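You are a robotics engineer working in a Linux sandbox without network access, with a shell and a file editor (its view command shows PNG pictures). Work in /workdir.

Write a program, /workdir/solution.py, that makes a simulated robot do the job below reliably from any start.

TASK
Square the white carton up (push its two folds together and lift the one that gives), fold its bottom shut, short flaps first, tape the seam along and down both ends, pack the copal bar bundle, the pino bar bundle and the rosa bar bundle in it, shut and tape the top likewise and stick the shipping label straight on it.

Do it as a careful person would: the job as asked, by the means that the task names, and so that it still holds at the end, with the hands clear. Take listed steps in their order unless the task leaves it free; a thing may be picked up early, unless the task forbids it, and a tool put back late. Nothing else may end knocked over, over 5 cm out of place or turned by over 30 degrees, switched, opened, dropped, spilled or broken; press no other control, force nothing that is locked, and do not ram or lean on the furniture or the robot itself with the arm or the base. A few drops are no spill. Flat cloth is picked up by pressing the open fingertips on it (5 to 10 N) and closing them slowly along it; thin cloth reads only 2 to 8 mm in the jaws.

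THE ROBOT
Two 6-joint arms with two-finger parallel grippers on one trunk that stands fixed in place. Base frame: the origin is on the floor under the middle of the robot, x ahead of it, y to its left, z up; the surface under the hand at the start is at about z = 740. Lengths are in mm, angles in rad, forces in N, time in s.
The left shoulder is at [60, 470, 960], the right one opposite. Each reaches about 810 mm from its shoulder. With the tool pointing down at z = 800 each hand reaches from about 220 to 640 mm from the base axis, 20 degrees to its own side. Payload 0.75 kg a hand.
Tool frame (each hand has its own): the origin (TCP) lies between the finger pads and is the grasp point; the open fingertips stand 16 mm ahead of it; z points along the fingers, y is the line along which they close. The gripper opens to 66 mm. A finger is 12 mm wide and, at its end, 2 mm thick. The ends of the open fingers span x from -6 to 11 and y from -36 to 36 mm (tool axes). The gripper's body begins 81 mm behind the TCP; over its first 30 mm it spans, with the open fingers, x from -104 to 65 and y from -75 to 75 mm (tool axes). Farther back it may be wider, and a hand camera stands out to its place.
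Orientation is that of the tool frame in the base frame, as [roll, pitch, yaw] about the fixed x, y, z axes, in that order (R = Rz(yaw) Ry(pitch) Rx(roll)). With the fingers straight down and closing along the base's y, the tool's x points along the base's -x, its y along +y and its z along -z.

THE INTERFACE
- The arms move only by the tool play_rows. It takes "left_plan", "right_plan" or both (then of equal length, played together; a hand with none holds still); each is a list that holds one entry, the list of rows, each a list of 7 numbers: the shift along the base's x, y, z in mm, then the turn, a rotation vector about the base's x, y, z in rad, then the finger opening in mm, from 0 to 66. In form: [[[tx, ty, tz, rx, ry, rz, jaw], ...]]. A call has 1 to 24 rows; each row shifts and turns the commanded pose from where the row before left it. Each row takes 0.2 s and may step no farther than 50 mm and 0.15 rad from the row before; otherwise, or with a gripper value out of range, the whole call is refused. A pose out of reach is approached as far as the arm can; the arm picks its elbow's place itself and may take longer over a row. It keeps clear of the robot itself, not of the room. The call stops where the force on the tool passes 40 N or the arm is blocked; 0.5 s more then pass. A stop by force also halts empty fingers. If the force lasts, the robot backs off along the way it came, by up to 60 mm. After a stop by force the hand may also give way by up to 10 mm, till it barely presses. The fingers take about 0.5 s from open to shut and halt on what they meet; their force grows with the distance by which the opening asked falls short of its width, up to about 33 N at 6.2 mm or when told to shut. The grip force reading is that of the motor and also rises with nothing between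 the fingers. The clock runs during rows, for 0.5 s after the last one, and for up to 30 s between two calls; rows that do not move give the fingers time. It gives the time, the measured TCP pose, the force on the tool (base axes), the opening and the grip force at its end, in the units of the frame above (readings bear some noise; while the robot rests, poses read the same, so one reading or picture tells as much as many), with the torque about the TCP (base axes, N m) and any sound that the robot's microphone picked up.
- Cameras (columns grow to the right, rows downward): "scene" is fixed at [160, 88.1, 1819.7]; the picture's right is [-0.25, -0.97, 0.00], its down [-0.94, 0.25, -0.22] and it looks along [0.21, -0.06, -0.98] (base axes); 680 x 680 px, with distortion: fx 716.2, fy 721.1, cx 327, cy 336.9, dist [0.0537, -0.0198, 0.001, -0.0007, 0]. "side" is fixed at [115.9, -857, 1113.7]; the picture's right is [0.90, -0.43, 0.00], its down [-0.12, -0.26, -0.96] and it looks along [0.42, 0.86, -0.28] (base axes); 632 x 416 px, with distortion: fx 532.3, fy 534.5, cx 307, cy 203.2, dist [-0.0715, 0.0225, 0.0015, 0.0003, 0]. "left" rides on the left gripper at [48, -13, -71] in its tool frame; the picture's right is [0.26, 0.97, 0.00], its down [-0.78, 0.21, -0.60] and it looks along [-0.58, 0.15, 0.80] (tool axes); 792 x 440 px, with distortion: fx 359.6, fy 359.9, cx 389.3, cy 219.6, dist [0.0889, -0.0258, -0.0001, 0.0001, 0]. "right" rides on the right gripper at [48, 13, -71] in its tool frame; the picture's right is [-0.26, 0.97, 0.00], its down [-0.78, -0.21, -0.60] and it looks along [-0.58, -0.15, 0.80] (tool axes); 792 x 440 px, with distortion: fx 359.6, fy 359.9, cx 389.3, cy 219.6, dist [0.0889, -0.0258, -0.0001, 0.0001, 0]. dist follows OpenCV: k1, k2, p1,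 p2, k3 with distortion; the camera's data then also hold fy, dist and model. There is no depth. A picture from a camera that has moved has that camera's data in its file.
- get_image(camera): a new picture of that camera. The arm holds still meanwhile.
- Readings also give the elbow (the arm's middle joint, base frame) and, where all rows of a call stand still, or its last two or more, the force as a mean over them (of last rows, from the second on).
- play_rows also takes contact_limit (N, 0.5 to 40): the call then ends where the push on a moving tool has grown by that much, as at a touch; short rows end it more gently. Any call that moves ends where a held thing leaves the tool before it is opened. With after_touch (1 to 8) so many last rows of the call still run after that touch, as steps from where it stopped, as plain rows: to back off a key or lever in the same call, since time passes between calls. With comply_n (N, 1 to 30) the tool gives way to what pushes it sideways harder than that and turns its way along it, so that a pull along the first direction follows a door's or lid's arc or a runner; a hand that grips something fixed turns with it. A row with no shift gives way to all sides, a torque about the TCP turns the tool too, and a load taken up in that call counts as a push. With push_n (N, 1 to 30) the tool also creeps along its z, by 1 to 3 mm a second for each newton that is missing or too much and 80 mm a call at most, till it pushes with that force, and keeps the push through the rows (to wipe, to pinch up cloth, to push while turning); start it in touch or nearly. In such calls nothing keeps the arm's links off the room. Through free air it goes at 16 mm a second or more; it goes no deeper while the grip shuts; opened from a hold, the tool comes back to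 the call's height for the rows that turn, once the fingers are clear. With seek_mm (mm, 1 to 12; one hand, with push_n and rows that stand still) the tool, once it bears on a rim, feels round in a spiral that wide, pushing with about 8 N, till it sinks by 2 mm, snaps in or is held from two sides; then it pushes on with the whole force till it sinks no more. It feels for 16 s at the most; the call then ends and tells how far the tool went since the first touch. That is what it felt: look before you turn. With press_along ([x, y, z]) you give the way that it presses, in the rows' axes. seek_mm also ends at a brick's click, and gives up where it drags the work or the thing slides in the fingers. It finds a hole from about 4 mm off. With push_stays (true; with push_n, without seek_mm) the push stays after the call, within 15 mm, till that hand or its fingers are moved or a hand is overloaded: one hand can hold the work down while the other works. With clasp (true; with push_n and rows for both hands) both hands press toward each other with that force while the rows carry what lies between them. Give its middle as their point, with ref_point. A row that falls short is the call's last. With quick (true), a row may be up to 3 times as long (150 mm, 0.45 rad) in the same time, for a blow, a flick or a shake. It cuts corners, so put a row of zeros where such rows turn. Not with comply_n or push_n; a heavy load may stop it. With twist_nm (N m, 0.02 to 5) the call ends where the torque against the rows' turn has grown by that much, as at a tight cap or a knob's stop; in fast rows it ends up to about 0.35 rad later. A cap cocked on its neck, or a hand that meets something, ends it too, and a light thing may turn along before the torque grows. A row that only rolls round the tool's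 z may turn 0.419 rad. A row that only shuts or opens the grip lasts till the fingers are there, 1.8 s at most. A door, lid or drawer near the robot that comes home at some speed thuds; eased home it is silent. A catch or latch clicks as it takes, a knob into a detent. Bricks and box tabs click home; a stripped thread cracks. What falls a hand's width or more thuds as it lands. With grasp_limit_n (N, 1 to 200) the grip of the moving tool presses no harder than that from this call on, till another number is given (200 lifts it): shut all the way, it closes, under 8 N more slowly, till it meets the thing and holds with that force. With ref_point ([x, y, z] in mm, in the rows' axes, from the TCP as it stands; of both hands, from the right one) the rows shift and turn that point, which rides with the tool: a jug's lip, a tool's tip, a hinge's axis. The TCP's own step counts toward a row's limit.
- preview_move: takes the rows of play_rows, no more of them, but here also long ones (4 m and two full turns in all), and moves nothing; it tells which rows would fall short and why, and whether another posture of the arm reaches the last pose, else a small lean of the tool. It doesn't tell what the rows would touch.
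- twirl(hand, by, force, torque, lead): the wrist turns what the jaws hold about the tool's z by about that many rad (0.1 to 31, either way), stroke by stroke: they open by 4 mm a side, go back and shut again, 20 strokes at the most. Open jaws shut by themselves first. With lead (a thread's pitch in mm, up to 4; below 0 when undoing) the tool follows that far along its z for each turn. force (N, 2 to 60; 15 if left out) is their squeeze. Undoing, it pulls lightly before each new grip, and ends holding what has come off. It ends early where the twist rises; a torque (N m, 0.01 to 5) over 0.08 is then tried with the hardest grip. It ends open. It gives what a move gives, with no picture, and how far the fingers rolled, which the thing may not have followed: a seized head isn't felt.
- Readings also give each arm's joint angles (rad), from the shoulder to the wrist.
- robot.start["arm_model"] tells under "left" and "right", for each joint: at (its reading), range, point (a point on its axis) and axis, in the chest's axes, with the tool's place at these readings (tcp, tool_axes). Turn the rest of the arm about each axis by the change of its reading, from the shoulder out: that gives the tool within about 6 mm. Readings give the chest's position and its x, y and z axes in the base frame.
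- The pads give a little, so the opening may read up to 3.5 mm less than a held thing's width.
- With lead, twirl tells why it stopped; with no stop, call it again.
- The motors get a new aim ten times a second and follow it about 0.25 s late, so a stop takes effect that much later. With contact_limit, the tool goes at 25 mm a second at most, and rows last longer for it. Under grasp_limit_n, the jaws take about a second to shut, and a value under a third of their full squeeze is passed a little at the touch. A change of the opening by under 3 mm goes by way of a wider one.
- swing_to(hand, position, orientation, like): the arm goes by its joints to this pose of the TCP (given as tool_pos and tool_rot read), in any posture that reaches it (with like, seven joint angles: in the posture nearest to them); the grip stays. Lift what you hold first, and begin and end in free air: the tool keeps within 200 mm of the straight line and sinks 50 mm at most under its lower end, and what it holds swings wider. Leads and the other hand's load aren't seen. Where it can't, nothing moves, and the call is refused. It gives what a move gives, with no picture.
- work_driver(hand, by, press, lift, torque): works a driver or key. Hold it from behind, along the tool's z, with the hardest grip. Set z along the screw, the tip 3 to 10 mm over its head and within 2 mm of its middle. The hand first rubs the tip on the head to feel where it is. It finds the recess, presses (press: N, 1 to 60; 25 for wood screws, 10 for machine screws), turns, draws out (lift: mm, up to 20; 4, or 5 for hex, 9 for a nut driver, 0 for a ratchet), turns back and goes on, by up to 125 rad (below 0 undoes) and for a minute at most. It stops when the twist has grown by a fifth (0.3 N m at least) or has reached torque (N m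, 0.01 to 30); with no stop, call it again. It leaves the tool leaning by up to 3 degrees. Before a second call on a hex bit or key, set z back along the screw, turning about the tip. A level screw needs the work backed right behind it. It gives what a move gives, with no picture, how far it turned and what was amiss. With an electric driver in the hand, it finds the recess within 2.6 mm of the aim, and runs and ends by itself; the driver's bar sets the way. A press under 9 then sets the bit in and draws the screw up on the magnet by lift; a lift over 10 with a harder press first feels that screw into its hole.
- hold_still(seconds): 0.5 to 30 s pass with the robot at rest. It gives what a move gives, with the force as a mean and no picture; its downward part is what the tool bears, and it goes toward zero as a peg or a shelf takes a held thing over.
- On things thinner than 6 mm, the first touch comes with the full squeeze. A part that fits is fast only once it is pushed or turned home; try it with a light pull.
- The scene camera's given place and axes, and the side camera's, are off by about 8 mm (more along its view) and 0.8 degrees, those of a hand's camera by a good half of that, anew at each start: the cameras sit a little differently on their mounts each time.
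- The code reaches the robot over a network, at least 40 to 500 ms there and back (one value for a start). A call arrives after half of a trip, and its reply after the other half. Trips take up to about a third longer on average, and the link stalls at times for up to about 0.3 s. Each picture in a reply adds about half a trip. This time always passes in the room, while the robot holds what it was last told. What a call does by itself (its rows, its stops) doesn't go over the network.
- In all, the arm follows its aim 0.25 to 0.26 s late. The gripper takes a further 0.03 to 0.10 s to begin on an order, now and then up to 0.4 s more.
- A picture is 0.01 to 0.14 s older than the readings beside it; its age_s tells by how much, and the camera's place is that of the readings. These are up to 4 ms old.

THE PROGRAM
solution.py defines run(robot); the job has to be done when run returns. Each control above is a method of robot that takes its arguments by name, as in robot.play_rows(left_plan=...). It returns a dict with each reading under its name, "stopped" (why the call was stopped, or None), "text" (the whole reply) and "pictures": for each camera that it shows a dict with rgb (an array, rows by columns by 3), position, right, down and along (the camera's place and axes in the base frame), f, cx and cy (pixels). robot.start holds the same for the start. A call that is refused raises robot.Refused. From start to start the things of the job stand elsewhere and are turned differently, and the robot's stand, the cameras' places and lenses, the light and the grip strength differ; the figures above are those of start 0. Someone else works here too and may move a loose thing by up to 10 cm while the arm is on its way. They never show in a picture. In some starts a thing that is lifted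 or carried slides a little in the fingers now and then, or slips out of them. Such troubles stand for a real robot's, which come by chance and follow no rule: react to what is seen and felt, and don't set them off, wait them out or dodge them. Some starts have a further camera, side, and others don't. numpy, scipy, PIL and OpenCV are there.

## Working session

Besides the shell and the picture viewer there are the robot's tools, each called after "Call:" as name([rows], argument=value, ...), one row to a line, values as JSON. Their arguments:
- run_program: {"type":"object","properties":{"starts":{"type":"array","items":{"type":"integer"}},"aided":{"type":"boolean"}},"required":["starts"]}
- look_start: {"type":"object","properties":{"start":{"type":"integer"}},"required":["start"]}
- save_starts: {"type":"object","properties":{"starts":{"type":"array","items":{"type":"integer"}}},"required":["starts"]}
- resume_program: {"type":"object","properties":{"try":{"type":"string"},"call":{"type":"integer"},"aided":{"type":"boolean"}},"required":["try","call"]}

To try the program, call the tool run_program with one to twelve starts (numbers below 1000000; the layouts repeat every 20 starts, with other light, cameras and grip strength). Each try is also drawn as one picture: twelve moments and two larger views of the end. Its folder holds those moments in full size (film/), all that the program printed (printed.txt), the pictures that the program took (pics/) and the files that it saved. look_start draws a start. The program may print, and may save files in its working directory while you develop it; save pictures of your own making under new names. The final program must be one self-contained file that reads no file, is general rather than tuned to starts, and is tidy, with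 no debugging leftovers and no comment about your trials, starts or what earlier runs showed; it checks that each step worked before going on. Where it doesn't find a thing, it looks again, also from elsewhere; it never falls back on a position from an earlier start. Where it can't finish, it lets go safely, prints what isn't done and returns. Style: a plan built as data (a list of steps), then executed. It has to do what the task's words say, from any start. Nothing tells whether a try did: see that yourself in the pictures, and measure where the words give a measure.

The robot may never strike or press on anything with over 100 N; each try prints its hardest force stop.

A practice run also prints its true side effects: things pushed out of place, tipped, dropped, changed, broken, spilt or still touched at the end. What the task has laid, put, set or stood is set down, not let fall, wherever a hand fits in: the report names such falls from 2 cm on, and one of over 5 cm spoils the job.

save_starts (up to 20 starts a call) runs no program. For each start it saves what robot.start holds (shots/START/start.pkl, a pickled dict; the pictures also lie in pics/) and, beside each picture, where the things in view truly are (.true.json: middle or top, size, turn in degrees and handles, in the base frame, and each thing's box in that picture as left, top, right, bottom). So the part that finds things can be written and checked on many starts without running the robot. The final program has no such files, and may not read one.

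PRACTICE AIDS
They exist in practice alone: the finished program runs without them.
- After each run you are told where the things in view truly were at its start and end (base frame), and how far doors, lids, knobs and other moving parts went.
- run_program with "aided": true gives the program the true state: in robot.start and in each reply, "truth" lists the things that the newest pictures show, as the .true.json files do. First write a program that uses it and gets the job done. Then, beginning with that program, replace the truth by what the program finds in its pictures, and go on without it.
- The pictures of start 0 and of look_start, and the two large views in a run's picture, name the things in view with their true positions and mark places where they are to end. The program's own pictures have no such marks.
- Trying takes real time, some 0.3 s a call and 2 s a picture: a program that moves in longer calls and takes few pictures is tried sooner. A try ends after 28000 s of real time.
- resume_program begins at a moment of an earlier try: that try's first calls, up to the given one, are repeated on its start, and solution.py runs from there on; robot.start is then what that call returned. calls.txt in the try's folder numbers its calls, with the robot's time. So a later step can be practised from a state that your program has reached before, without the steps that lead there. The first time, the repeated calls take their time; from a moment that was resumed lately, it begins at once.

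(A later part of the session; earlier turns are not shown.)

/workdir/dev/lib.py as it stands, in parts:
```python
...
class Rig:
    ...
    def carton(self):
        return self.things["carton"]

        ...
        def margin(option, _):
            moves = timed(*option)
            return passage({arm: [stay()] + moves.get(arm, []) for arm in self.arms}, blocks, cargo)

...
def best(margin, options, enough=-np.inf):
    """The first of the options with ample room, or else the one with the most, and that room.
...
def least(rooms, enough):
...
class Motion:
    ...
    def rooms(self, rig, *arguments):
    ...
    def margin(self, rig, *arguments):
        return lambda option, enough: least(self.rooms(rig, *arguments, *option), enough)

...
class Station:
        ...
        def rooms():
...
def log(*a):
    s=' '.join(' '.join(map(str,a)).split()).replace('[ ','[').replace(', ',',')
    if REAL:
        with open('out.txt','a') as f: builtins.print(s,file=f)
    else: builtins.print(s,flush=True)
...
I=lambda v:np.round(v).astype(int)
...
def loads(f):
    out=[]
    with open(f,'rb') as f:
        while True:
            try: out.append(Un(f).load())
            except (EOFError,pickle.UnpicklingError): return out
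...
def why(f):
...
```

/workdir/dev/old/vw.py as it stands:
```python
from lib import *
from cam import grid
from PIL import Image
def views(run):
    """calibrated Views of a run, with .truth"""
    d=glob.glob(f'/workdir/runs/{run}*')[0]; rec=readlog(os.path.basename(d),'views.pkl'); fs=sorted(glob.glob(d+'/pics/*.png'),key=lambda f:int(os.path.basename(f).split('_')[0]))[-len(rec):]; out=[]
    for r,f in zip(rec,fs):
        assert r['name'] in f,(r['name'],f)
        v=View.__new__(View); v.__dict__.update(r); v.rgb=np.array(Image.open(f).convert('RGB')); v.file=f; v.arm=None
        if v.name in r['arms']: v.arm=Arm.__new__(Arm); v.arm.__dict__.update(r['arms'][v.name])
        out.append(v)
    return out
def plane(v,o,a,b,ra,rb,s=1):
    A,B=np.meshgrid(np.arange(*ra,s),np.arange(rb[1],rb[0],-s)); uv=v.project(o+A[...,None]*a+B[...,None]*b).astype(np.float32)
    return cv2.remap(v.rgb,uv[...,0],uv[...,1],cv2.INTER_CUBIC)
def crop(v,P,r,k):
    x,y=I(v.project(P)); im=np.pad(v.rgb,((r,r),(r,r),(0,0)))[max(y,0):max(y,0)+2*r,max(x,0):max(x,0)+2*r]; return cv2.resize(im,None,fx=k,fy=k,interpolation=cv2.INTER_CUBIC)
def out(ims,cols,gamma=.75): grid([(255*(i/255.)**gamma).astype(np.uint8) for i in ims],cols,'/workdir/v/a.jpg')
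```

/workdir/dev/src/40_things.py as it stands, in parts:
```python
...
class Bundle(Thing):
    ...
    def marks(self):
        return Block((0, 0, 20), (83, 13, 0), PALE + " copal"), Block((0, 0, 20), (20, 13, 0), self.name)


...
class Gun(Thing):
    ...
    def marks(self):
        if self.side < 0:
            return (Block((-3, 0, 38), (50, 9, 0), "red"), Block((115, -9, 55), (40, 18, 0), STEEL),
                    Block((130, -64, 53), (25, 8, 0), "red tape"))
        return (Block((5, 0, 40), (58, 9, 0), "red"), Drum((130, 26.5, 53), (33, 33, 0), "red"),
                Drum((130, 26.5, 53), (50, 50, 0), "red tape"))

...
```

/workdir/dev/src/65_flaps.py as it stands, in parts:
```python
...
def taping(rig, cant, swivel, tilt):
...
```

```bash
cd /workdir/dev; cat tl.py; cat tw.py; cat cl.py; cat vw.py; grep -A14 "^=28" ../runs/076_start80/out.txt | cut -c1-170 | head -20
```

```text
# tl.py RUN... : roller truth through all taping steps
from vw import *
import re
for d in sorted(sum((glob.glob(f'/workdir/runs/{r}*') for r in sys.argv[1:]),[])):
    txt=open(d+'/out.txt').read(); ms=[(m[1],int(m[2])) for m in re.finditer(r'^=\d+ (\S+) #(\d+)',txt,re.M)]; L=None; g=loads(d+'/marks.pkl')[-1]['rig']
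    for k,((a,n0),(b,n1)) in enumerate(zip(ms,ms[1:]+[('',9999)])):
        if a!='tape_seam': continue
        L=L or loads(d+'/log.pkl'); seg=txt[txt.index(f'tape_seam #{n0} '):]; seg=seg[:[m.start() for m in re.finditer(r'^=|\Z',seg,re.M)][:3][-1]]
        gg=re.search(r'grip gun #(\d+).*seen(.*?) true.*err(.*)',seg); 
        if not gg: continue
        s=''
        for e in L:
            if int(gg[1])<e['n']<=n1 and 'right_plan' in e['args']:
                g.left,g.right=g.arms=e['arms']; g.robot=Spy.__new__(Spy); g.robot.truth=e['truth']; c=g.true('carton'); foot,u,n=c.axes; h=gun_truth(g); R=g.right
                G=Gun('gun').held(R.tip,R.pose[1],h); F=vec(-u,n,Z); o=foot+Z*(c.rim+2)
                s+=f" {len(e['args']['right_plan'][0])}r{I(F@(G.nose-o))}{np.degrees(np.arcsin(G.R[:,0]@u)):.0f}"+'~'*e['heard'].count('rip')+'S'*('snap' in e['heard'])
        log(d[-11:-8]+d[-3:].replace('t','_'),n0,'GAPS' if 'gaps' in seg else 'ok',gg[2],'e'+gg[3],s)
# tw.py RUN_start n0 n1 ... : gun + box through calls
from vw import *
a=sys.argv[1:]
for r,n0,n1 in zip(a[::3],a[1::3],a[2::3]):
    d=rundir(r); g=loads(d+'/marks.pkl')[-1]['rig']; log('*',r); c0=None
    for e in loads(d+'/log.pkl'):
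        if int(n0)<=e['n']<=int(n1) and e['control']=='play_rows':
            g.left,g.right=g.arms=e['arms']; g.robot=Spy.__new__(Spy); g.robot.truth=e['truth']; c=g.true('carton'); foot,u,n=c.axes; h=gun_truth(g); R=g.right; L=g.left
            G=Gun('gun').held(R.tip,R.pose[1],h); F=vec(-u,n,Z); o=foot+Z*(c.rim+2); c0=c0 or c; t=e['truth']['red tape gun']
            log(e['n'],'LR'['right_plan' in e['args']],'rol',I(F@(G.nose-o)),f'lean{np.degrees(np.arcsin(G.R[:,0]@u)):.0f} ax',I(np.degrees(F@G.R[:,2])[[0,2]]),'F',I(F@R.force),f'w{R.width:.1f}',gstr(h),'herr',I(F@(R.pose[0]-R.goal[0])),I(F@np.degrees(rotvec(R.pose[1]@R.goal[1].T))),'box',I(F@(c.foot-c0.foot))[:2],f'{wrap(c.yaw-c0.yaw,180):.0f} o{c.opened:.0f}','L',I(F@(L.tip-o)),I(F@L.force),'~'*e['heard'].count('rip')+'S'*('snap' in e['heard']))
# cl.py RUN_start n0 n1 : hands in the box frame (u,n,z) per call
from vw import *
def show(r,n0,n1):
    d=rundir(r); g=loads(d+'/marks.pkl')[-1]['rig']
    for e in loads(d+'/log.pkl'):
        if n0<=e['n']<=n1:
            g.robot=Spy.__new__(Spy); g.robot.truth=e['truth']; c=g.true('carton') or g.carton; foot,u,n=c.axes; F=vec(u,n,Z); rows=[len(v[0]) for k,v in e['args'].items() if 'plan' in k]
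            log(e['n'],e['control'][:4],rows,cstr(c),*[f"| {a.name[0]} {I(F@(a.tip-foot))} lag{I(F@(a.goal[0]-a.pose[0]))} F{I(F@a.force)} w{a.width:.0f}"+(f' q{np.round(a.read,2).tolist()}' if 'q' in os.environ else '') for a in e['arms'] if a.name[0] in os.environ.get('A','lr')],e['heard'],e['text'][:0])
a=sys.argv[1:]
for r,n0,n1 in zip(a[::3],a[1::3],a[2::3]): show(r,int(n0),int(n1))
#!/usr/bin/env python3
# vw.py RUN_start n0 n1 [size] [thing] [o=overlay believed|t=true] [r=radius]  -> v/a.jpg ; crops about the thing
import os; os.environ['OMP_NUM_THREADS']='1'
import lib; from lib import *
from PIL import Image; import sys, cam
def rundir(r): return glob.glob('/workdir/runs/'+(r.replace('_','_start') if 'start' not in r else r)+'*')[0] if not os.path.isdir('/workdir/runs/'+r.replace('_','_start')) else '/workdir/runs/'+r.replace('_','_start')
def views(r,n0=0,n1=9999,dev=False):
    d=rundir(r); rec=loads(d+'/views.pkl'); fs=[f for f in sorted(glob.glob(d+'/pics/*.png'),key=lambda f:int(os.path.basename(f).split('_')[0]))][-len(rec):]
    g=loads(d+'/marks.pkl')[-1]['rig']; out=[]
    for x,f in zip(rec,fs):
        v=x['view']
        if n0<=v.n<=n1:
            assert v.name in f,(v.name,f)
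            v.rgb=np.array(Image.open(f).convert('RGB')); v.truth,v.things,v.shift,v.file=x['truth'],x['things'],x['shift'],f
            v.true=lambda name,v=v:true_thing(v.truth,name,v.shift)
            x['view']=None
            yield v.develop(g.whites[v.name]) if dev else v
def crop(v,p,r=170,size=400,things=(),pts=(),tag=''):
    c=v.project(vec(p)); k=size/(2*r*v.K[0,0]/norm(p-v.p)); M=vec([k,0,size/2-k*c[0]],[0,k,size/2-k*c[1]])
    im=cv2.warpAffine(v.rgb,M,(size,size),flags=cv2.INTER_CUBIC); f=lambda P:np.rint(v.project(P)@M[:,:2].T+M[:,2]).astype(int)
    for th,col in zip(things,((0,255,0),(255,0,255))):
        for b in th.blocks():
            o=vec(b.outline((v.p-b.p)@b.R))
            for q in f(b.p+o[:,:3]@b.R.T) if len(o) else (): cv2.circle(im,tuple(map(int,q)),0,col,-1)
    for P,col in pts: cv2.circle(im,tuple(map(int,f(vec(P)))),2,col,-1)
    cv2.putText(im,f'{tag} {v.n} {v.name}',(4,14),0,0.45,(255,255,0),1); return im
def sheet(ims,cols=4): cam.grid(ims,cols,'/workdir/v/a.jpg')
if __name__=='__main__':
    a=sys.argv[1:]; opt=dict(x.split('=') for x in a if '=' in x); a=[x for x in a if '=' not in x]; ims=[]; name=opt.get('n','carton')
    for r,n0,n1 in zip(a[::3],a[1::3],a[2::3]):
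        for v in views(r,int(n0),int(n1)):
            if v.name in opt.get('c',v.name):
                t=v.true(name) or v.things[name]
                ims.append(crop(v,t.p+Z*float(opt.get('z',30)),float(opt.get('r',170)),int(opt.get('s',380)),[dict(t=t,b=v.things[name])[k] for k in opt.get('o','')],tag=r))
    sheet(ims,int(opt.get('cols',4)))
=28 take_gun #468 827s [360 -144 -48] k90 z50 o87 f[90 91 90 90]
see gun #474 [341 -465 16] s[8] moved[0 0 0] err[-1 5 1 0]
=29 tape_seam #480 853s
grip gun #488 meant[44 0 -16]/51.0/0.0/t0 seen[43 -1 -21]/48.7/-0.1/t1 true[46 -2 -19]/49.1/-0.5/t1 s[4] w21.6 roller err[3 -3 4]
heard #490 {'rip': 2}
heard #491 {'rip': 2}
heard #492 {'rip': 1}
heard #495 {'rip': 3}
heard #496 {'rip': 1}
heard #497 {'snap': 1}
=30 return_gun #499 902s [363 -145 -48] k90 z50 o87 f[90 91 90 90]
see gun #507 [342 -468 16] s[8] moved[-4 -1 1] err[-1 4 1 0]
=31 check_tape #507 920s
see carton #515 [362 -143 -48] k89 z51 o86 f[90 90 91 90] s[7,7,7] moved[4 -3 1] err[-1 2 1 0 -1 0 -1 0 0]
!! Could not check the tape on the top: the tape has gaps.
--
=28 take_gun #563 1051s [374 -154 -46] k90 z50 o87 f[90 91 90 90]
see gun #569 [342 -468 16] s[8] moved[0 0 0] err[-1 5 1 0]
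=29 tape_seam #578 1080s [373 -153 -46] k90 z50 o87 f[90 91 90 90]
grip gun #586 meant[44 0 -16]/51.0/0.0/t0 seen[45 -1 -20]/48.8/-0.1/t1 true[48 -1 -19]/49.0/-0.9/t-1 s[5] w21.6 roller err[3 -4 1]
```

```bash
cd /workdir/dev; python3 tl.py 076 | cut -c1-230; ./vw.py 076_80 512 515 076_80 745 748 076_56 496 499 076_83 480 483 076_86 258 261 076_86 325 328 r=150 s=330 z=10
```

```text
076_56 221 ok [44 -1 -15]/51.4/-0.3/t-0 e[3 1 1] 14r[-139 4 -47]-53 14r[-122 0 -24]-64~~ 24r[-92 4 12]-16~~ 7r[-46 2 11]-12~ 24r[121 3 1]46~~~ 17r[119 5 -48]64~~ 11r[131 5 -45]20 9r[189 7 51]3S
076_56 464 GAPS [45 0 -16]/51.1/-0.1/t-1 e[2 -3 3] 14r[-140 2 -49]-52 14r[-122 0 -26]-63~~~~S 24r[-90 -5 12]-16~~ 7r[-44 0 12]-13~ 24r[124 -6 8]47~~~ 17r[121 -3 -13]71~ 11r[119 -5 -2]27 9r[193 -6 52]5S
076_56 531 ok [45 0 -16]/50.9/0.0/t-2 e[2 0 2] 14r[-137 3 -47]-53 14r[-122 1 -32]-62~~~S 24r[-91 1 11]-16~~ 7r[-41 2 11]-13~ 24r[123 1 8]47~~~ 17r[121 1 -43]65~~ 11r[129 4 -42]20~S 9r[186 3 57]4
076_72 241 ok [48 -1 -19]/49.4/-0.2/t1 e[1 -3 -1] 14r[-136 3 -50]-53 14r[-122 4 -30]-63~~ 24r[-91 -3 11]-15~~ 7r[-41 1 12]-13~ 24r[123 -5 5]47~~~ 17r[119 -5 -41]66~~ 11r[128 -5 -42]21S 9r[190 -2 54]3
076_72 467 ok [48 -1 -20]/49.3/-0.3/t1 e[1 -2 2] 14r[-136 3 -49]-53 14r[-122 3 -26]-64~~~S 24r[-90 -7 11]-16~~ 7r[-42 -5 11]-13~ 24r[123 -7 5]47~~~ 17r[120 -4 -45]65~~ 11r[128 -4 -42]20~S 9r[184 -7 58]4
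076_75 246 ok [46 -1 -16]/50.4/-0.3/t1 e[1 -2 2] 14r[-139 1 -49]-53 14r[-122 4 -33]-63~ 24r[-88 4 11]-16~~ 7r[-40 4 11]-14~ 24r[123 -1 3]47~~~ 17r[120 0 -46]65~ 11r[129 0 -43]20 9r[186 0 52]3S
076_75 498 ok [45 -1 -16]/50.6/-0.2/t0 e[1 0 4] 14r[-137 1 -50]-53 14r[-121 -1 -30]-63~~~S 24r[-90 -4 11]-16~~ 7r[-43 1 10]-13~ 24r[123 -3 3]47~~~ 17r[120 1 -46]65~ 11r[130 1 -45]20~S 9r[189 2 53]3
076_80 177 ok [44 -1 -19]/49.6/-0.2/t1 e[2 -2 4] 14r[-137 4 -48]-54 14r[-123 1 -25]-65~~ 24r[-90 1 12]-16~~ 7r[-45 4 12]-13~ 24r[126 -4 5]47~~~ 17r[120 -2 -43]66~ 11r[129 -5 -41]21S 9r[185 -5 53]4
076_80 480 GAPS [43 -1 -21]/48.7/-0.1/t1 e[3 -3 4] 14r[-140 3 -48]-53 14r[-121 -1 -23]-65~~ 24r[-91 -7 12]-16~~ 7r[-44 -6 12]-13~ 24r[129 -10 8]47~~~ 17r[120 -6 -10]71~ 11r[128 -8 -37]23S 9r[187 -10 61]5
076_80 578 GAPS [45 -1 -20]/48.8/-0.1/t1 e[3 -4 1] 14r[-139 4 -46]-53 14r[-121 1 -25]-64~~ 24r[-92 -1 10]-15~~ 7r[-41 1 12]-13~ 24r[128 -3 9]47~~~ 17r[121 2 -12]71~ 11r[117 3 -1]26 9r[185 -4 60]6S
076_80 645 GAPS [45 -1 -20]/49.2/-0.2/t1 e[4 -4 2] 14r[-137 7 -47]-53 14r[-122 3 -27]-63~~ 24r[-90 0 11]-16~~ 7r[-39 5 11]-13~ 24r[127 -3 6]47~~~ 17r[120 1 -10]72~ 11r[119 4 -2]27 9r[196 -1 58]5S
076_80 713 GAPS [43 -1 -21]/48.3/-0.1/t1 e[3 -4 4] 14r[-139 3 -43]-53 14r[-122 1 -30]-62~~ 24r[-90 -1 10]-16~~ 7r[-40 -4 11]-13~ 24r[128 -8 7]47~~~ 17r[121 -1 -9]72~ 11r[119 0 -1]26 9r[193 -4 61]5S
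076_81 176 ok [49 0 -16]/49.6/-0.4/t-1 e[0 -3 3] 14r[-138 4 -51]-53 14r[-122 5 -39]-61~ 24r[-90 4 11]-16~~ 7r[-39 7 12]-14~ 24r[123 -9 1]46~~~ 17r[121 -7 -53]63~~ 11r[130 -5 -43]19 9r[191 0 53]2S
076_81 397 ok [45 0 -18]/50.0/-0.6/t-1 e[-1 -3 6] 14r[-138 3 -51]-54 14r[-122 0 -41]-61~~S 24r[-85 2 11]-17~~ 7r[-38 3 11]-15~ 24r[122 -8 1]47~~~ 17r[121 0 -52]63~~S 11r[131 -1 -46]19 9r[197 -3 56]0S
076_82 175 ok [44 1 -19]/50.1/0.3/t-1 e[1 -4 2] 14r[-138 1 -50]-53 14r[-122 -1 -32]-63~~ 24r[-92 2 12]-16~~ 7r[-40 2 12]-14~ 24r[121 -9 7]48~~~ 17r[121 -10 -46]65~~ 11r[128 -7 -42]21S 9r[190 -4 53]2
076_83 204 ok [47 0 -20]/50.7/-0.3/t-0 e[1 0 3] 14r[-136 2 -48]-53 14r[-122 1 -36]-61~~ 24r[-89 4 11]-16~~~ 7r[-39 -1 12]-14~ 24r[125 -5 4]46~~~ 17r[121 -3 -47]63~~ 11r[128 0 -42]19 9r[195 -4 56]1S
076_83 448 GAPS [47 0 -19]/51.1/-0.2/t0 e[1 0 -1] 14r[-135 0 -43]-53 14r[-122 2 -34]-61~~~S 24r[-91 -3 11]-16~~ 7r[-45 -4 11]-13~ 24r[122 -9 9]46~~~ 17r[121 -4 -12]71~ 11r[131 -10 -41]22S 9r[198 -7 59]4
076_83 515 ok [47 0 -19]/51.4/-0.3/t-1 e[2 0 -1] 14r[-134 3 -47]-53 14r[-122 0 -38]-60~~~S 24r[-88 -1 11]-17~~ 7r[-38 0 11]-14~ 24r[120 -6 7]47~~~ 17r[122 -2 -47]63~~ 11r[130 -3 -43]19~S 9r[191 -3 59]1S
076_84 206 ok [46 -1 -16]/52.1/-0.4/t0 e[1 -2 4] 14r[-137 6 -48]-53 14r[-121 6 -26]-65~~ 24r[-89 5 13]-17~~ 7r[-43 7 12]-14~ 24r[122 0 2]47~~~ 17r[120 3 -45]65~ 11r[127 2 -43]21S 9r[187 -1 53]3
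076_84 428 ok [47 0 -18]/49.6/-0.8/t-1 e[1 -1 5] 14r[-137 1 -46]-54 14r[-122 2 -25]-65~~ 24r[-87 4 11]-17~~ 7r[-40 2 11]-14~ 24r[122 -4 2]46~~~ 17r[120 -1 -48]64~~S 11r[131 2 -45]19 9r[189 -2 56]2S
076_85 219 ok [47 -1 -16]/50.2/-0.2/t-0 e[1 -2 2] 14r[-136 2 -47]-53 14r[-122 3 -27]-64~~ 24r[-89 3 13]-16~~ 7r[-44 6 12]-13~ 24r[119 -2 3]47~~~ 17r[120 -1 -44]66~~ 11r[127 0 -43]22S 9r[188 2 51]4
076_85 444 ok [47 -1 -18]/50.1/-0.4/t-1 e[0 -3 4] 14r[-138 6 -50]-53 14r[-122 3 -26]-64~~~S 24r[-90 3 11]-16~~ 7r[-43 1 12]-13~ 24r[120 -9 3]48~~~ 17r[122 -6 -48]65~ 11r[131 -4 -46]20~S 9r[186 -5 53]3
076_86 226 GAPS [41 -1 -17]/51.5/-0.7/t-1 e[3 1 6] 14r[-140 0 -48]-53 14r[-122 6 -34]-61~~ 24r[-90 5 11]-16~ 7r[-42 5 12]-14~ 24r[125 2 7]46~~~ 17r[120 7 -51]63 11r[132 8 -44]18S 9r[191 9 57]2
076_86 292 GAPS [40 -1 -17]/52.8/-0.7/t-1 e[2 1 5] 14r[-137 2 -51]-53 14r[-121 4 -39]-61~~ 24r[-82 4 11]-19~~ 7r[-32 9 12]-17~ 24r[127 -4 3]46~~~ 17r[120 4 -52]63~ 11r[131 2 -43]19S 9r[194 -2 56]1
076_86 361 ok [38 -1 -17]/56.7/-0.6/t-1 e[2 0 2] 14r[-140 -2 -52]-53 14r[-123 -1 -41]-60~ 24r[-81 0 12]-19~~ 7r[-28 4 12]-17~ 24r[126 -3 1]46~~~ 17r[121 2 -56]62~ 11r[131 4 -44]18 9r[192 1 53]1S
076_86 588 ok [41 -1 -19]/51.9/-0.8/t-0 e[3 1 5] 14r[-137 0 -44]-54 14r[-121 6 -37]-61~~~S 24r[-90 2 12]-17~~ 7r[-33 -1 10]-16~~ 24r[126 -8 4]46~~~ 17r[120 -3 -55]61~~S 11r[131 -4 -45]18 9r[193 4 57]1S
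```

View /workdir/v/a.jpg

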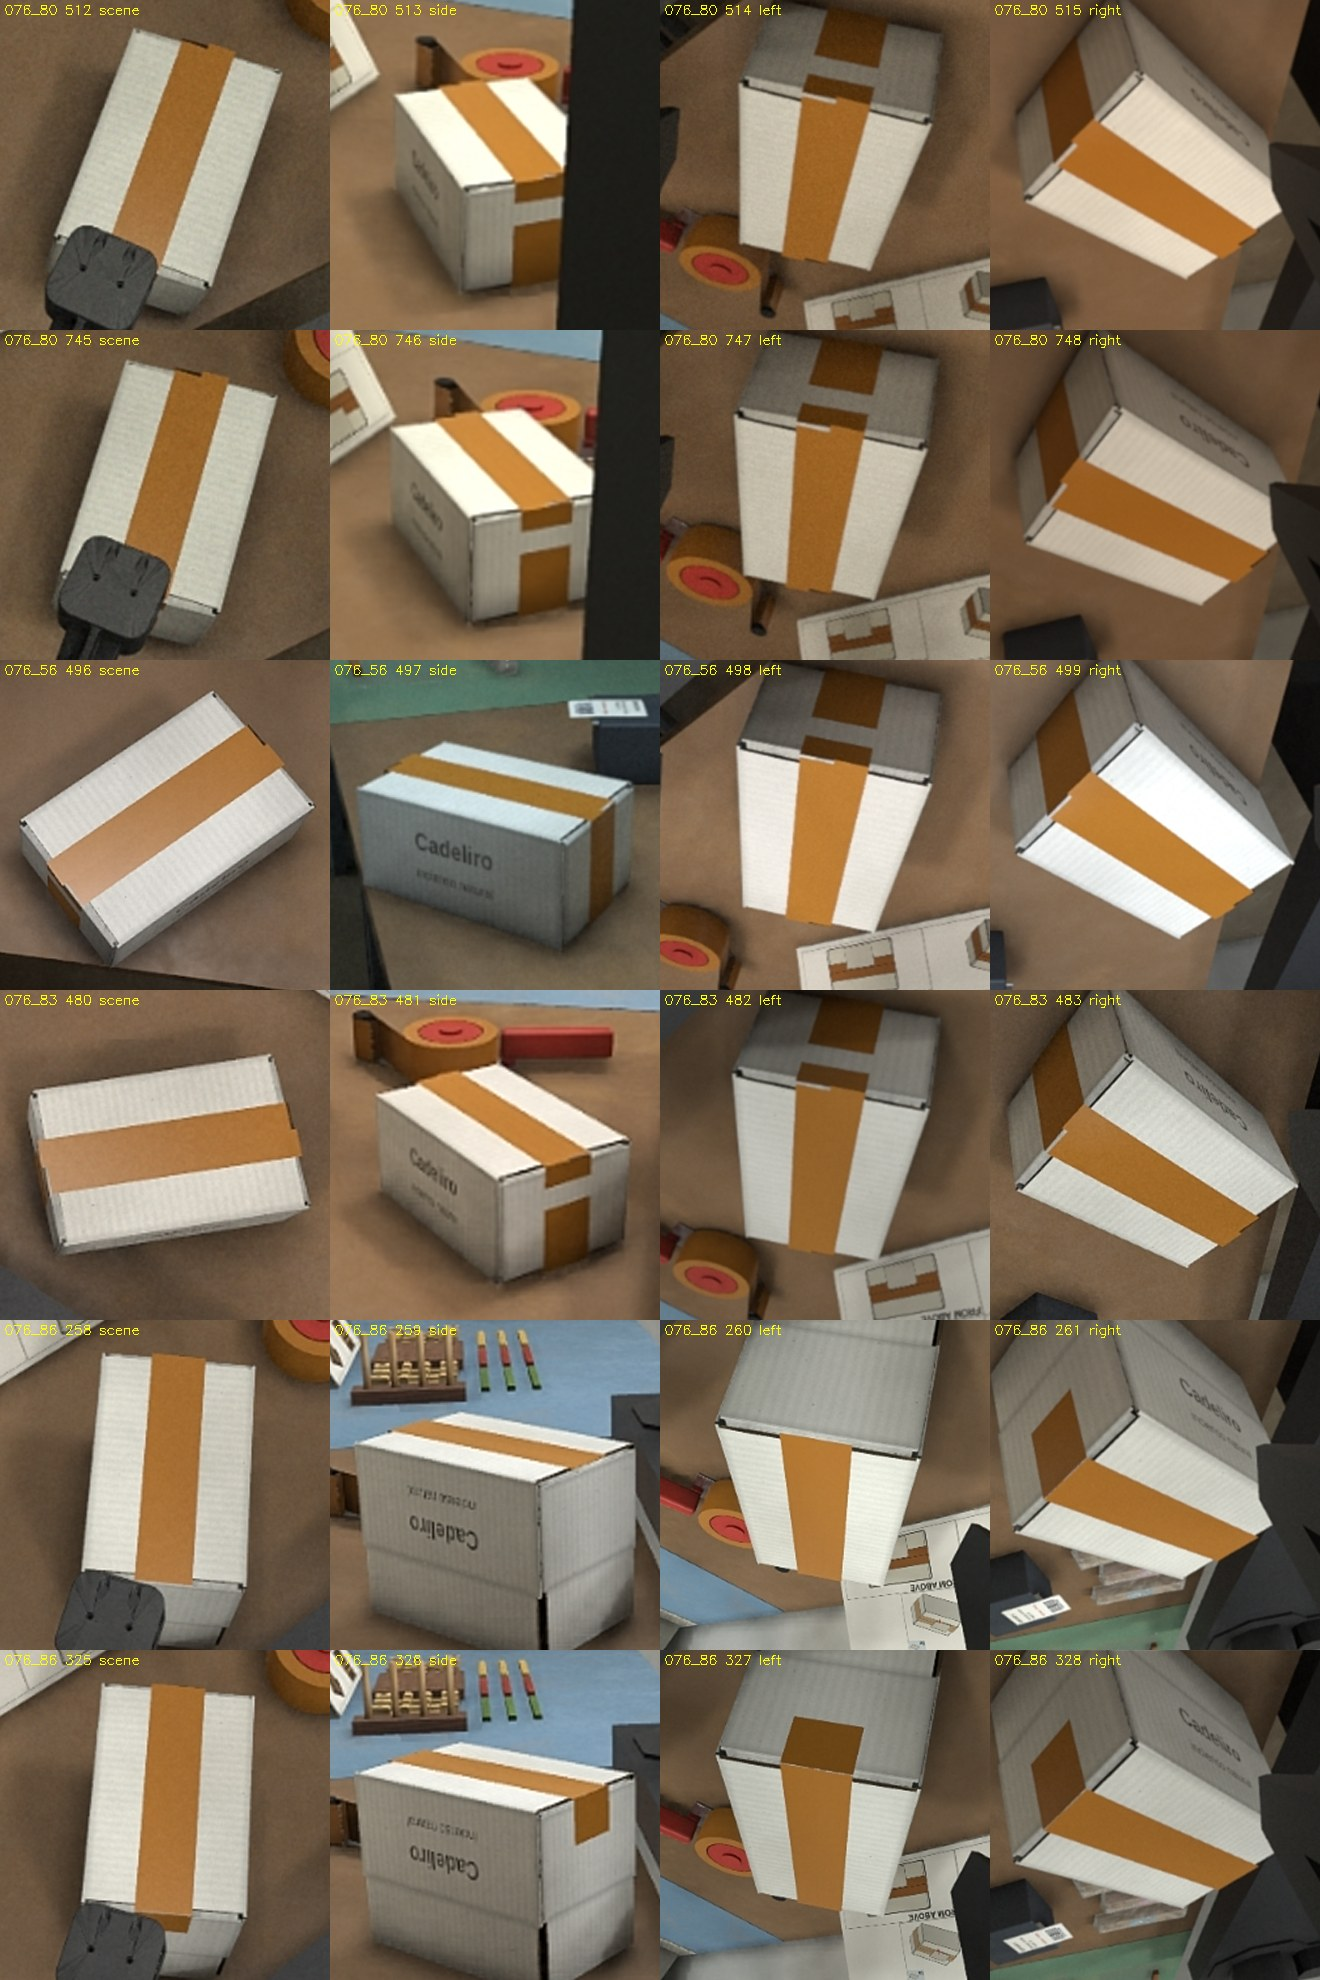

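```bash
cd /workdir/dev; python3 tw.py 076_80 493 498 076_80 591 596 076_56 477 482 076_56 544 549 076_83 461 466 076_86 239 244 076_86 305 310 076_81 410 415| cut -c1-200; python3 tl.py 074 073 072 071| grep GAPS | cut -c1-230
```

```text
* 076_80
493 L rol [-45 -3 11] lean-12 ax [1 -1] F [-2 3 1] w21.6 [47 -3 -19]/47.8/-0.9/t2 herr [4 -1 -3] [1 1 0] box [0 0] 0 o87 L [40 -11 37] [-2 -1 -1]
494 L rol [-44 -7 12] lean-13 ax [0 -1] F [-1 4 1] w21.6 [47 -2 -20]/47.3/-0.6/t0 herr [4 -1 -3] [1 1 0] box [0 0] 0 o87 L [23 55 6] [4 -1 17]
495 R rol [129 -10 8] lean47 ax [0 0] F [-4 -3 -4] w21.6 [45 0 -24]/47.0/-0.6/t-1 herr [-42 -4 97] [0 22 1] box [0 0] 0 o87 L [23 55 6] [2 0 17] ~~~
496 R rol [120 -6 -10] lean71 ax [1 -2] F [13 0 9] w21.8 [46 0 -24]/46.5/-2.7/t1 herr [4 0 15] [-1 -1 1] box [0 0] 0 o87 L [23 55 6] [1 0 17] ~
497 R rol [128 -8 -37] lean23 ax [3 -1] F [6 4 -4] w21.6 [45 -1 -23]/46.1/-0.5/t2 herr [0 1 3] [0 1 -1] box [-5 1] 1 o87 L [27 55 6] [2 0 18] S
498 R rol [187 -10 61] lean5 ax [-2 0] F [0 0 -6] w21.6 [45 0 -24]/46.1/-0.4/t-2 herr [0 1 2] [0 0 0] box [-5 1] 1 o87 L [26 55 6] [1 0 17]
* 076_80
591 L rol [-41 1 12] lean-13 ax [-2 0] F [-3 4 3] w21.6 [49 -1 -19]/48.6/-0.5/t-2 herr [6 2 -3] [1 1 0] box [0 0] 0 o87 L [36 -4 40] [0 1 -1]
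592 L rol [-41 0 12] lean-13 ax [-2 0] F [-1 3 2] w21.6 [49 -1 -20]/48.7/-0.4/t-2 herr [7 1 -3] [1 1 0] box [0 0] -0 o87 L [21 57 6] [-4 -1 18]
593 R rol [128 -3 9] lean47 ax [-1 1] F [-4 -4 -5] w21.6 [47 0 -23]/48.9/-0.8/t-1 herr [-41 -2 98] [0 22 0] box [0 0] -0 o87 L [21 57 6] [-2 0 19] ~~~
594 R rol [121 2 -12] lean71 ax [0 0] F [13 -1 9] w21.8 [47 1 -23]/47.4/-2.0/t0 herr [3 3 16] [-1 -1 1] box [-1 0] 0 o87 L [22 57 6] [-1 0 18] ~
595 R rol [117 3 -1] lean26 ax [0 1] F [6 1 16] w21.8 [47 0 -22]/44.0/-3.1/t-1 herr [0 4 36] [-4 1 1] box [-5 1] 1 o87 L [26 57 6] [0 1 19]
596 R rol [185 -4 60] lean6 ax [2 1] F [0 -1 -6] w21.6 [47 -1 -23]/47.7/-1.3/t1 herr [1 -1 2] [0 0 0] box [-5 1] 1 o87 L [26 57 6] [-2 -1 18] S
* 076_56
477 L rol [-43 -1 12] lean-13 ax [4 -2] F [-1 2 3] w21.6 [45 0 -16]/49.9/-0.1/t2 herr [4 1 0] [1 1 0] box [0 0] 0 o88 L [35 -6 37] [-1 -1 -1]
478 L rol [-43 -1 12] lean-13 ax [4 -2] F [-1 2 2] w21.6 [45 0 -15]/50.0/-0.1/t2 herr [4 1 0] [1 1 0] box [0 0] -0 o88 L [19 57 6] [-1 -1 17]
479 R rol [124 -6 8] lean47 ax [3 -5] F [-4 -3 -4] w21.6 [46 0 -20]/49.7/-0.6/t0 herr [-42 -5 98] [0 21 2] box [0 0] -0 o88 L [19 57 6] [0 0 18] ~~~
480 R rol [121 -3 -13] lean71 ax [3 -6] F [10 -3 8] w21.8 [47 -1 -19]/49.2/-2.3/t0 herr [4 0 14] [0 -1 1] box [-5 1] 1 o88 L [23 56 5] [0 0 18] ~
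481 R rol [119 -5 -2] lean27 ax [3 -2] F [6 0 16] w22.0 [46 1 -19]/44.3/-3.5/t-2 herr [0 4 36] [-3 0 1] box [-10 1] 1 o88 L [28 56 5] [1 0 18]
482 R rol [193 -6 52] lean5 ax [2 -2] F [1 1 -6] w21.6 [40 2 -20]/48.6/-0.2/t-2 herr [1 1 2] [0 0 0] box [-11 1] 2 o88 L [28 56 6] [1 1 18] S
* 076_56
544 L rol [-42 0 11] lean-13 ax [1 1] F [-2 3 3] w21.6 [46 2 -16]/50.4/-0.4/t-2 herr [5 3 -1] [1 1 0] box [0 0] 0 o88 L [38 -4 36] [0 -1 -1]
545 L rol [-40 2 11] lean-13 ax [2 1] F [-2 2 2] w21.6 [46 2 -16]/50.8/0.1/t-1 herr [6 3 -2] [1 1 0] box [0 0] -0 o88 L [18 57 6] [0 0 19]
546 R rol [123 1 8] lean47 ax [1 -1] F [-4 -2 -4] w21.6 [46 0 -19]/51.4/-0.9/t-0 herr [-43 0 98] [0 22 0] box [0 0] -0 o88 L [19 57 6] [1 0 17] ~~~
547 R rol [121 1 -43] lean65 ax [2 -2] F [5 -3 0] w22.0 [47 0 -19]/50.9/1.9/t-0 herr [-1 2 0] [0 1 -1] box [0 0] -0 o88 L [19 57 5] [1 -1 17] ~~
548 R rol [129 4 -42] lean20 ax [3 -1] F [6 3 -3] w22.2 [46 0 -18]/51.3/2.8/t-0 herr [0 2 2] [0 1 -1] box [0 0] -0 o88 L [19 57 6] [0 0 17] ~S
549 R rol [186 3 57] lean4 ax [3 0] F [0 1 -6] w22.0 [46 1 -19]/51.1/1.4/t0 herr [1 2 1] [0 0 0] box [0 0] -0 o88 L [19 57 6] [0 0 17]
* 076_83
461 L rol [-45 -4 11] lean-13 ax [0 -1] F [-2 3 2] w21.8 [46 -1 -18]/49.9/-0.2/t-0 herr [3 2 1] [1 1 -1] box [0 0] 0 o88 L [37 1 36] [-1 0 -2]
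462 L rol [-45 -5 11] lean-13 ax [0 -1] F [-1 3 1] w21.8 [45 0 -18]/49.9/-0.2/t-0 herr [4 1 1] [1 1 -1] box [0 0] 0 o88 L [21 55 5] [-2 0 18]
463 R rol [122 -9 9] lean46 ax [2 -2] F [-3 -2 -4] w21.8 [45 -2 -22]/49.6/-0.2/t0 herr [-43 -3 100] [0 22 1] box [0 0] 0 o88 L [21 55 5] [1 -1 17] ~~~
464 R rol [121 -4 -12] lean71 ax [4 -3] F [11 0 7] w22.1 [45 -3 -22]/48.0/-2.8/t1 herr [3 5 13] [-1 0 1] box [-10 1] 2 o88 L [29 55 5] [0 -1 15] ~
465 R rol [131 -10 -41] lean22 ax [4 1] F [3 3 -5] w21.9 [45 -1 -22]/47.5/1.0/t-2 herr [-2 4 2] [0 0 -1] box [-13 1] 2 o88 L [32 55 5] [1 0 17] S
466 R rol [198 -7 59] lean4 ax [2 1] F [0 0 -6] w21.9 [46 -1 -21]/47.5/0.6/t-1 herr [2 3 3] [0 0 0] box [-13 1] 2 o88 L [32 55 5] [0 0 17]
* 076_86
239 L rol [-42 5 12] lean-14 ax [2 0] F [-2 4 2] w22.0 [42 0 -13]/52.4/0.4/t0 herr [4 2 -1] [1 1 -1] box [0 0] 0 o90 L [31 -9 32] [1 1 -2]
240 L rol [-43 8 12] lean-13 ax [3 0] F [-1 4 1] w22.0 [42 -1 -13]/52.9/0.0/t2 herr [4 2 -1] [1 1 -1] box [0 0] -0 o90 L [17 53 5] [1 -1 15]
241 R rol [125 2 7] lean46 ax [0 0] F [-4 -2 -5] w21.7 [42 -2 -12]/51.5/-0.5/t-0 herr [-41 2 99] [0 21 0] box [0 0] -0 o90 L [16 54 5] [0 0 18] ~~~
242 R rol [120 7 -51] lean63 ax [0 -1] F [3 0 -1] w22.4 [42 -2 -12]/52.1/3.8/t-1 herr [-4 5 -1] [-1 1 -1] box [0 0] -0 o90 L [16 54 4] [2 1 18]
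243 R rol [132 8 -44] lean18 ax [-1 -1] F [5 3 -2] w22.8 [42 0 -12]/52.4/4.4/t-2 herr [-1 3 1] [0 1 -1] box [0 0] -0 o90 L [16 54 4] [0 0 17] S
244 R rol [191 9 57] lean2 ax [-1 -2] F [-2 -3 -6] w22.4 [42 -1 -12]/53.7/2.7/t-1 herr [2 1 0] [0 0 0] box [0 0] -0 o90 L [16 54 4] [1 0 16]
* 076_86
305 L rol [-31 9 12] lean-17 ax [4 0] F [-3 3 4] w22.4 [41 0 -14]/54.3/3.2/t2 herr [4 2 -6] [1 1 -1] box [0 0] 0 o90 L [32 -7 33] [0 0 -2]
306 L rol [-31 8 12] lean-17 ax [4 0] F [-2 3 4] w22.4 [41 0 -14]/54.3/3.2/t2 herr [4 2 -7] [1 1 -1] box [0 0] 0 o90 L [14 52 4] [-3 0 18]
307 R rol [127 -4 3] lean46 ax [1 0] F [-4 -3 -6] w21.7 [43 -2 -13]/52.3/-0.4/t-0 herr [-42 -1 95] [0 22 0] box [0 0] 0 o90 L [14 52 4] [-2 0 19] ~~~
308 R rol [120 4 -52] lean63 ax [0 -1] F [4 1 -2] w22.4 [41 -1 -13]/53.4/3.2/t-1 herr [-4 4 -4] [-1 1 -1] box [0 0] 0 o90 L [15 52 4] [-1 -1 17] ~
309 R rol [131 2 -43] lean19 ax [0 -1] F [5 5 -4] w22.4 [43 0 -13]/53.4/3.5/t-2 herr [-1 0 0] [0 1 -1] box [0 0] 0 o90 L [15 52 4] [-1 -1 18] S
310 R rol [194 -2 56] lean1 ax [-3 0] F [-1 -4 -7] w22.4 [42 0 -13]/53.2/3.3/t-4 herr [2 0 -2] [0 0 0] box [0 0] 0 o90 L [15 52 4] [-2 -1 18]
* 076_81
410 L rol [-38 3 11] lean-15 ax [2 0] F [-3 2 3] w22.0 [43 -2 -15]/50.6/1.0/t0 herr [3 -1 -1] [0 1 -1] box [0 0] 0 o89 L [19 54 6] [2 0 17] ~
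411 R rol [122 -8 1] lean47 ax [0 0] F [-5 -2 -5] w21.8 [42 -2 -20]/49.9/-1.0/t-1 herr [-43 -4 94] [0 22 0] box [0 0] 0 o89 L [19 54 6] [2 0 17] ~~~
412 R rol [121 0 -52] lean63 ax [1 -2] F [6 0 -1] w22.3 [42 -1 -20]/50.4/2.6/t-1 herr [-2 0 -3] [-1 2 -1] box [0 0] 0 o89 L [19 54 6] [2 -1 18] ~~S
413 R rol [131 -1 -46] lean19 ax [1 -1] F [6 3 -3] w22.6 [43 -2 -19]/50.3/3.0/t-2 herr [0 -2 1] [-1 1 -1] box [0 0] 0 o89 L [19 54 6] [1 0 17]
414 R rol [197 -3 56] lean0 ax [1 0] F [0 1 -8] w22.6 [44 -2 -19]/49.7/3.6/t-1 herr [2 -2 0] [0 0 -1] box [0 0] 0 o89 L [19 54 6] [2 -1 18] S
415 L rol [195 -4 57] lean1 ax [-1 0] F [-1 1 -6] w22.6 [44 -1 -19]/49.8/3.1/t-3 herr [2 -2 1] [0 1 -1] box [0 0] 0 o89 L [98 115 99] [-4 0 0]
071_51 201 GAPS [45 -1 -19]/48.9/-0.1/t0 e[0 -2 2] 14r[-140 -2 -47]-53 14r[-122 2 -26]-65~~ 24r[-68 2 12]-15~S 4r[-45 1 11]-13~ 24r[124 -10 0]47~~~ 17r[120 -7 -52]64~ 11r[130 -3 -43]20 9r[191 -1 52]2S
071_51 521 GAPS [43 0 -20]/49.1/-0.4/t-1 e[1 -4 2] 14r[-135 5 -45]-54 14r[-121 -2 -39]-61~~~S 24r[-61 -4 10]-16~S 4r[-36 -9 11]-15~ 24r[128 -21 0]46~~~ 17r[122 -21 -54]62 11r[131 -14 -44]20 9r[191 -11 54]3S
071_51 615 GAPS [44 -1 -19]/48.9/-0.4/t-0 e[1 -1 4] 14r[-135 2 -47]-54 14r[-122 -3 -40]-60~~~S 24r[-55 0 11]-17~~S 4r[-29 0 11]-16~ 24r[130 -3 -4]46~~~ 17r[121 0 -64]61~~S 11r[132 2 -44]18 9r[189 -2 53]3S
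071_53 455 GAPS - e[99 0 0] BAD 15r[-136 -2 -53]-53 14r[-122 -2 -36]-62~~S 24r[-116 -1 5]-3~~ 4r[-116 -4 5]4 8r[-28 -6 12]-17 24r[139 -21 -8]42S 17r[124 -16 -62]61 11r[136 -16 -49]18 9r[201 -18 56]-0
072_51 201 GAPS [45 -1 -18]/49.5/-0.1/t0 e[0 -1 5] 3r[-148 -2 17]-5 3r[-146 1 -2]-19 3r[-146 1 -24]-33 3r[-143 2 -41]-48 2r[-142 0 -47]-53 3r[-123 4 -45]-53 3r[-122 1 -49]-56~ 3r[-123 2 -35]-61 3r[-122 2 -20]-66 1r[-122 2 -20]-66 
074_69 446 GAPS [46 0 -20]/50.9/0.1/t-1 e[0 -2 5] 14r[-134 1 -49]-54 14r[-122 -4 -43]-60~~~S 24r[-84 8 11]-16~~ 7r[-37 5 11]-13~ 24r[126 2 6]47~~~ 17r[121 5 -11]72~ 11r[120 6 -2]27 9r[198 6 57]4S
```

```bash
cd /workdir/dev; export OMP_NUM_THREADS=1; cat > t.py <<'E'
from vw import *
S0=lib.STROKE
for d in sorted(glob.glob('/workdir/runs/076*')):
    for m in loads(d+'/marks.pkl'):
        if m['i'] in(13,29):
            g=m['rig']; o=[]
            for L in (68,74,80,86):
                lib.STROKE=tuple(tuple((a,b,L if c==68 else c,*r) for a,b,c,*r in st) for st in S0)
                v,r=best(taping.margin(g),taping.options); o.append(why(lambda:least(taping.rooms(g,*v),-np.inf)))
            log(d[-2:],m['i'],I(g.carton.place),*o)
E
python3 t.py
```

```text
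56 13 [346 -172 -48] m16 m16 m13 m-1 r.reach[95]q2=1.2
56 29 [340 -146 -50] m5 r.reach[92] m-38 r.reach[102]q2=1.3 m-63 r.reach[104]q2=1.4 m-80 r.reach[105]q2=1.5
56 29 [348 -152 -48] m14 m1 r.reach[92]q2=1.2 m-53 r.reach[96]q2=1.4 m-83 r.reach[105]q2=1.5
72 13 [367 -153 -43] m27 m27 m26 m13
72 29 [354 -152 -48] m23 m8 r.stand[102,10] m-24 r.reach[94]q2=1.3 m-69 r.reach[97]q2=1.4
75 13 [362 -150 -44] m34 m27 m20 m13
75 29 [357 -148 -48] m14 m5 r.stand[102,10] m-49 r.reach[94]q2=1.4 m-80 r.reach[105]q2=1.5
80 13 [362 -145 -46] m16 m13 m6 r.reach[94] m-27 r.reach[95]q2=1.3
80 29 [359 -140 -49] m10 m-15 r.reach[92]q2=1.2 m-60 r.reach[104]q2=1.4 m-79 r.reach[105]q2=1.5
80 29 [373 -150 -46] m31 m12 m-15 r.stand[104,10] m-48 r.reach[95]q2=1.3
80 29 [376 -151 -46] m30 m11 m-16 r.stand[104,10] m-45 r.stand[105,10]
80 29 [384 -158 -46] m20 m11 m-16 r.stand[104,10] m-45 r.stand[105,10]
81 13 [343 -146 -44] m24 m16 m11 m-6 r.reach[95]q2=1.2
81 29 [332 -189 -52] m18 m9 thing m-17 r.stand[104,10] m-55 r.reach[95]q2=1.4
82 13 [367 -156 -42] m18 m18 m18 m13
83 13 [341 -171 -48] m21 m16 m12 m-6 r.reach[95]q2=1.2
83 29 [327 -188 -51] m9 thing m0 thing m-17 r.stand[104,10] m-58 r.reach[95]q2=1.4
83 29 [337 -196 -49] m11 m3 thing m-16 r.stand[104,10] m-45 r.stand[105,10]
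84 13 [339 -143 -43] m26 m18 m11 m1 r.reach[95]q2=1.2
84 29 [332 -185 -52] m11 m3 thing m-40 r.reach[94]q2=1.3 m-81 r.reach[105]q2=1.5
85 13 [364 -152 -43] m26 m26 m26 m13
85 29 [362 -149 -50] m14 m-7 r.reach[92]q2=1.2 m-57 r.reach[104]q2=1.4 m-82 r.reach[105]q2=1.5
86 13 [339 -146 -43] m32 m24 m17 m10
86 13 [339 -145 -42] m27 m20 m13 m4 r.reach[95]q2=1.2
86 13 [340 -143 -42] m21 m13 m11 m-10 r.reach[95]q2=1.2
86 29 [330 -187 -47] m-1 thing m-3 thing m-20 r.reach[94]q2=1.3 m-71 r.reach[95]q2=1.4
```

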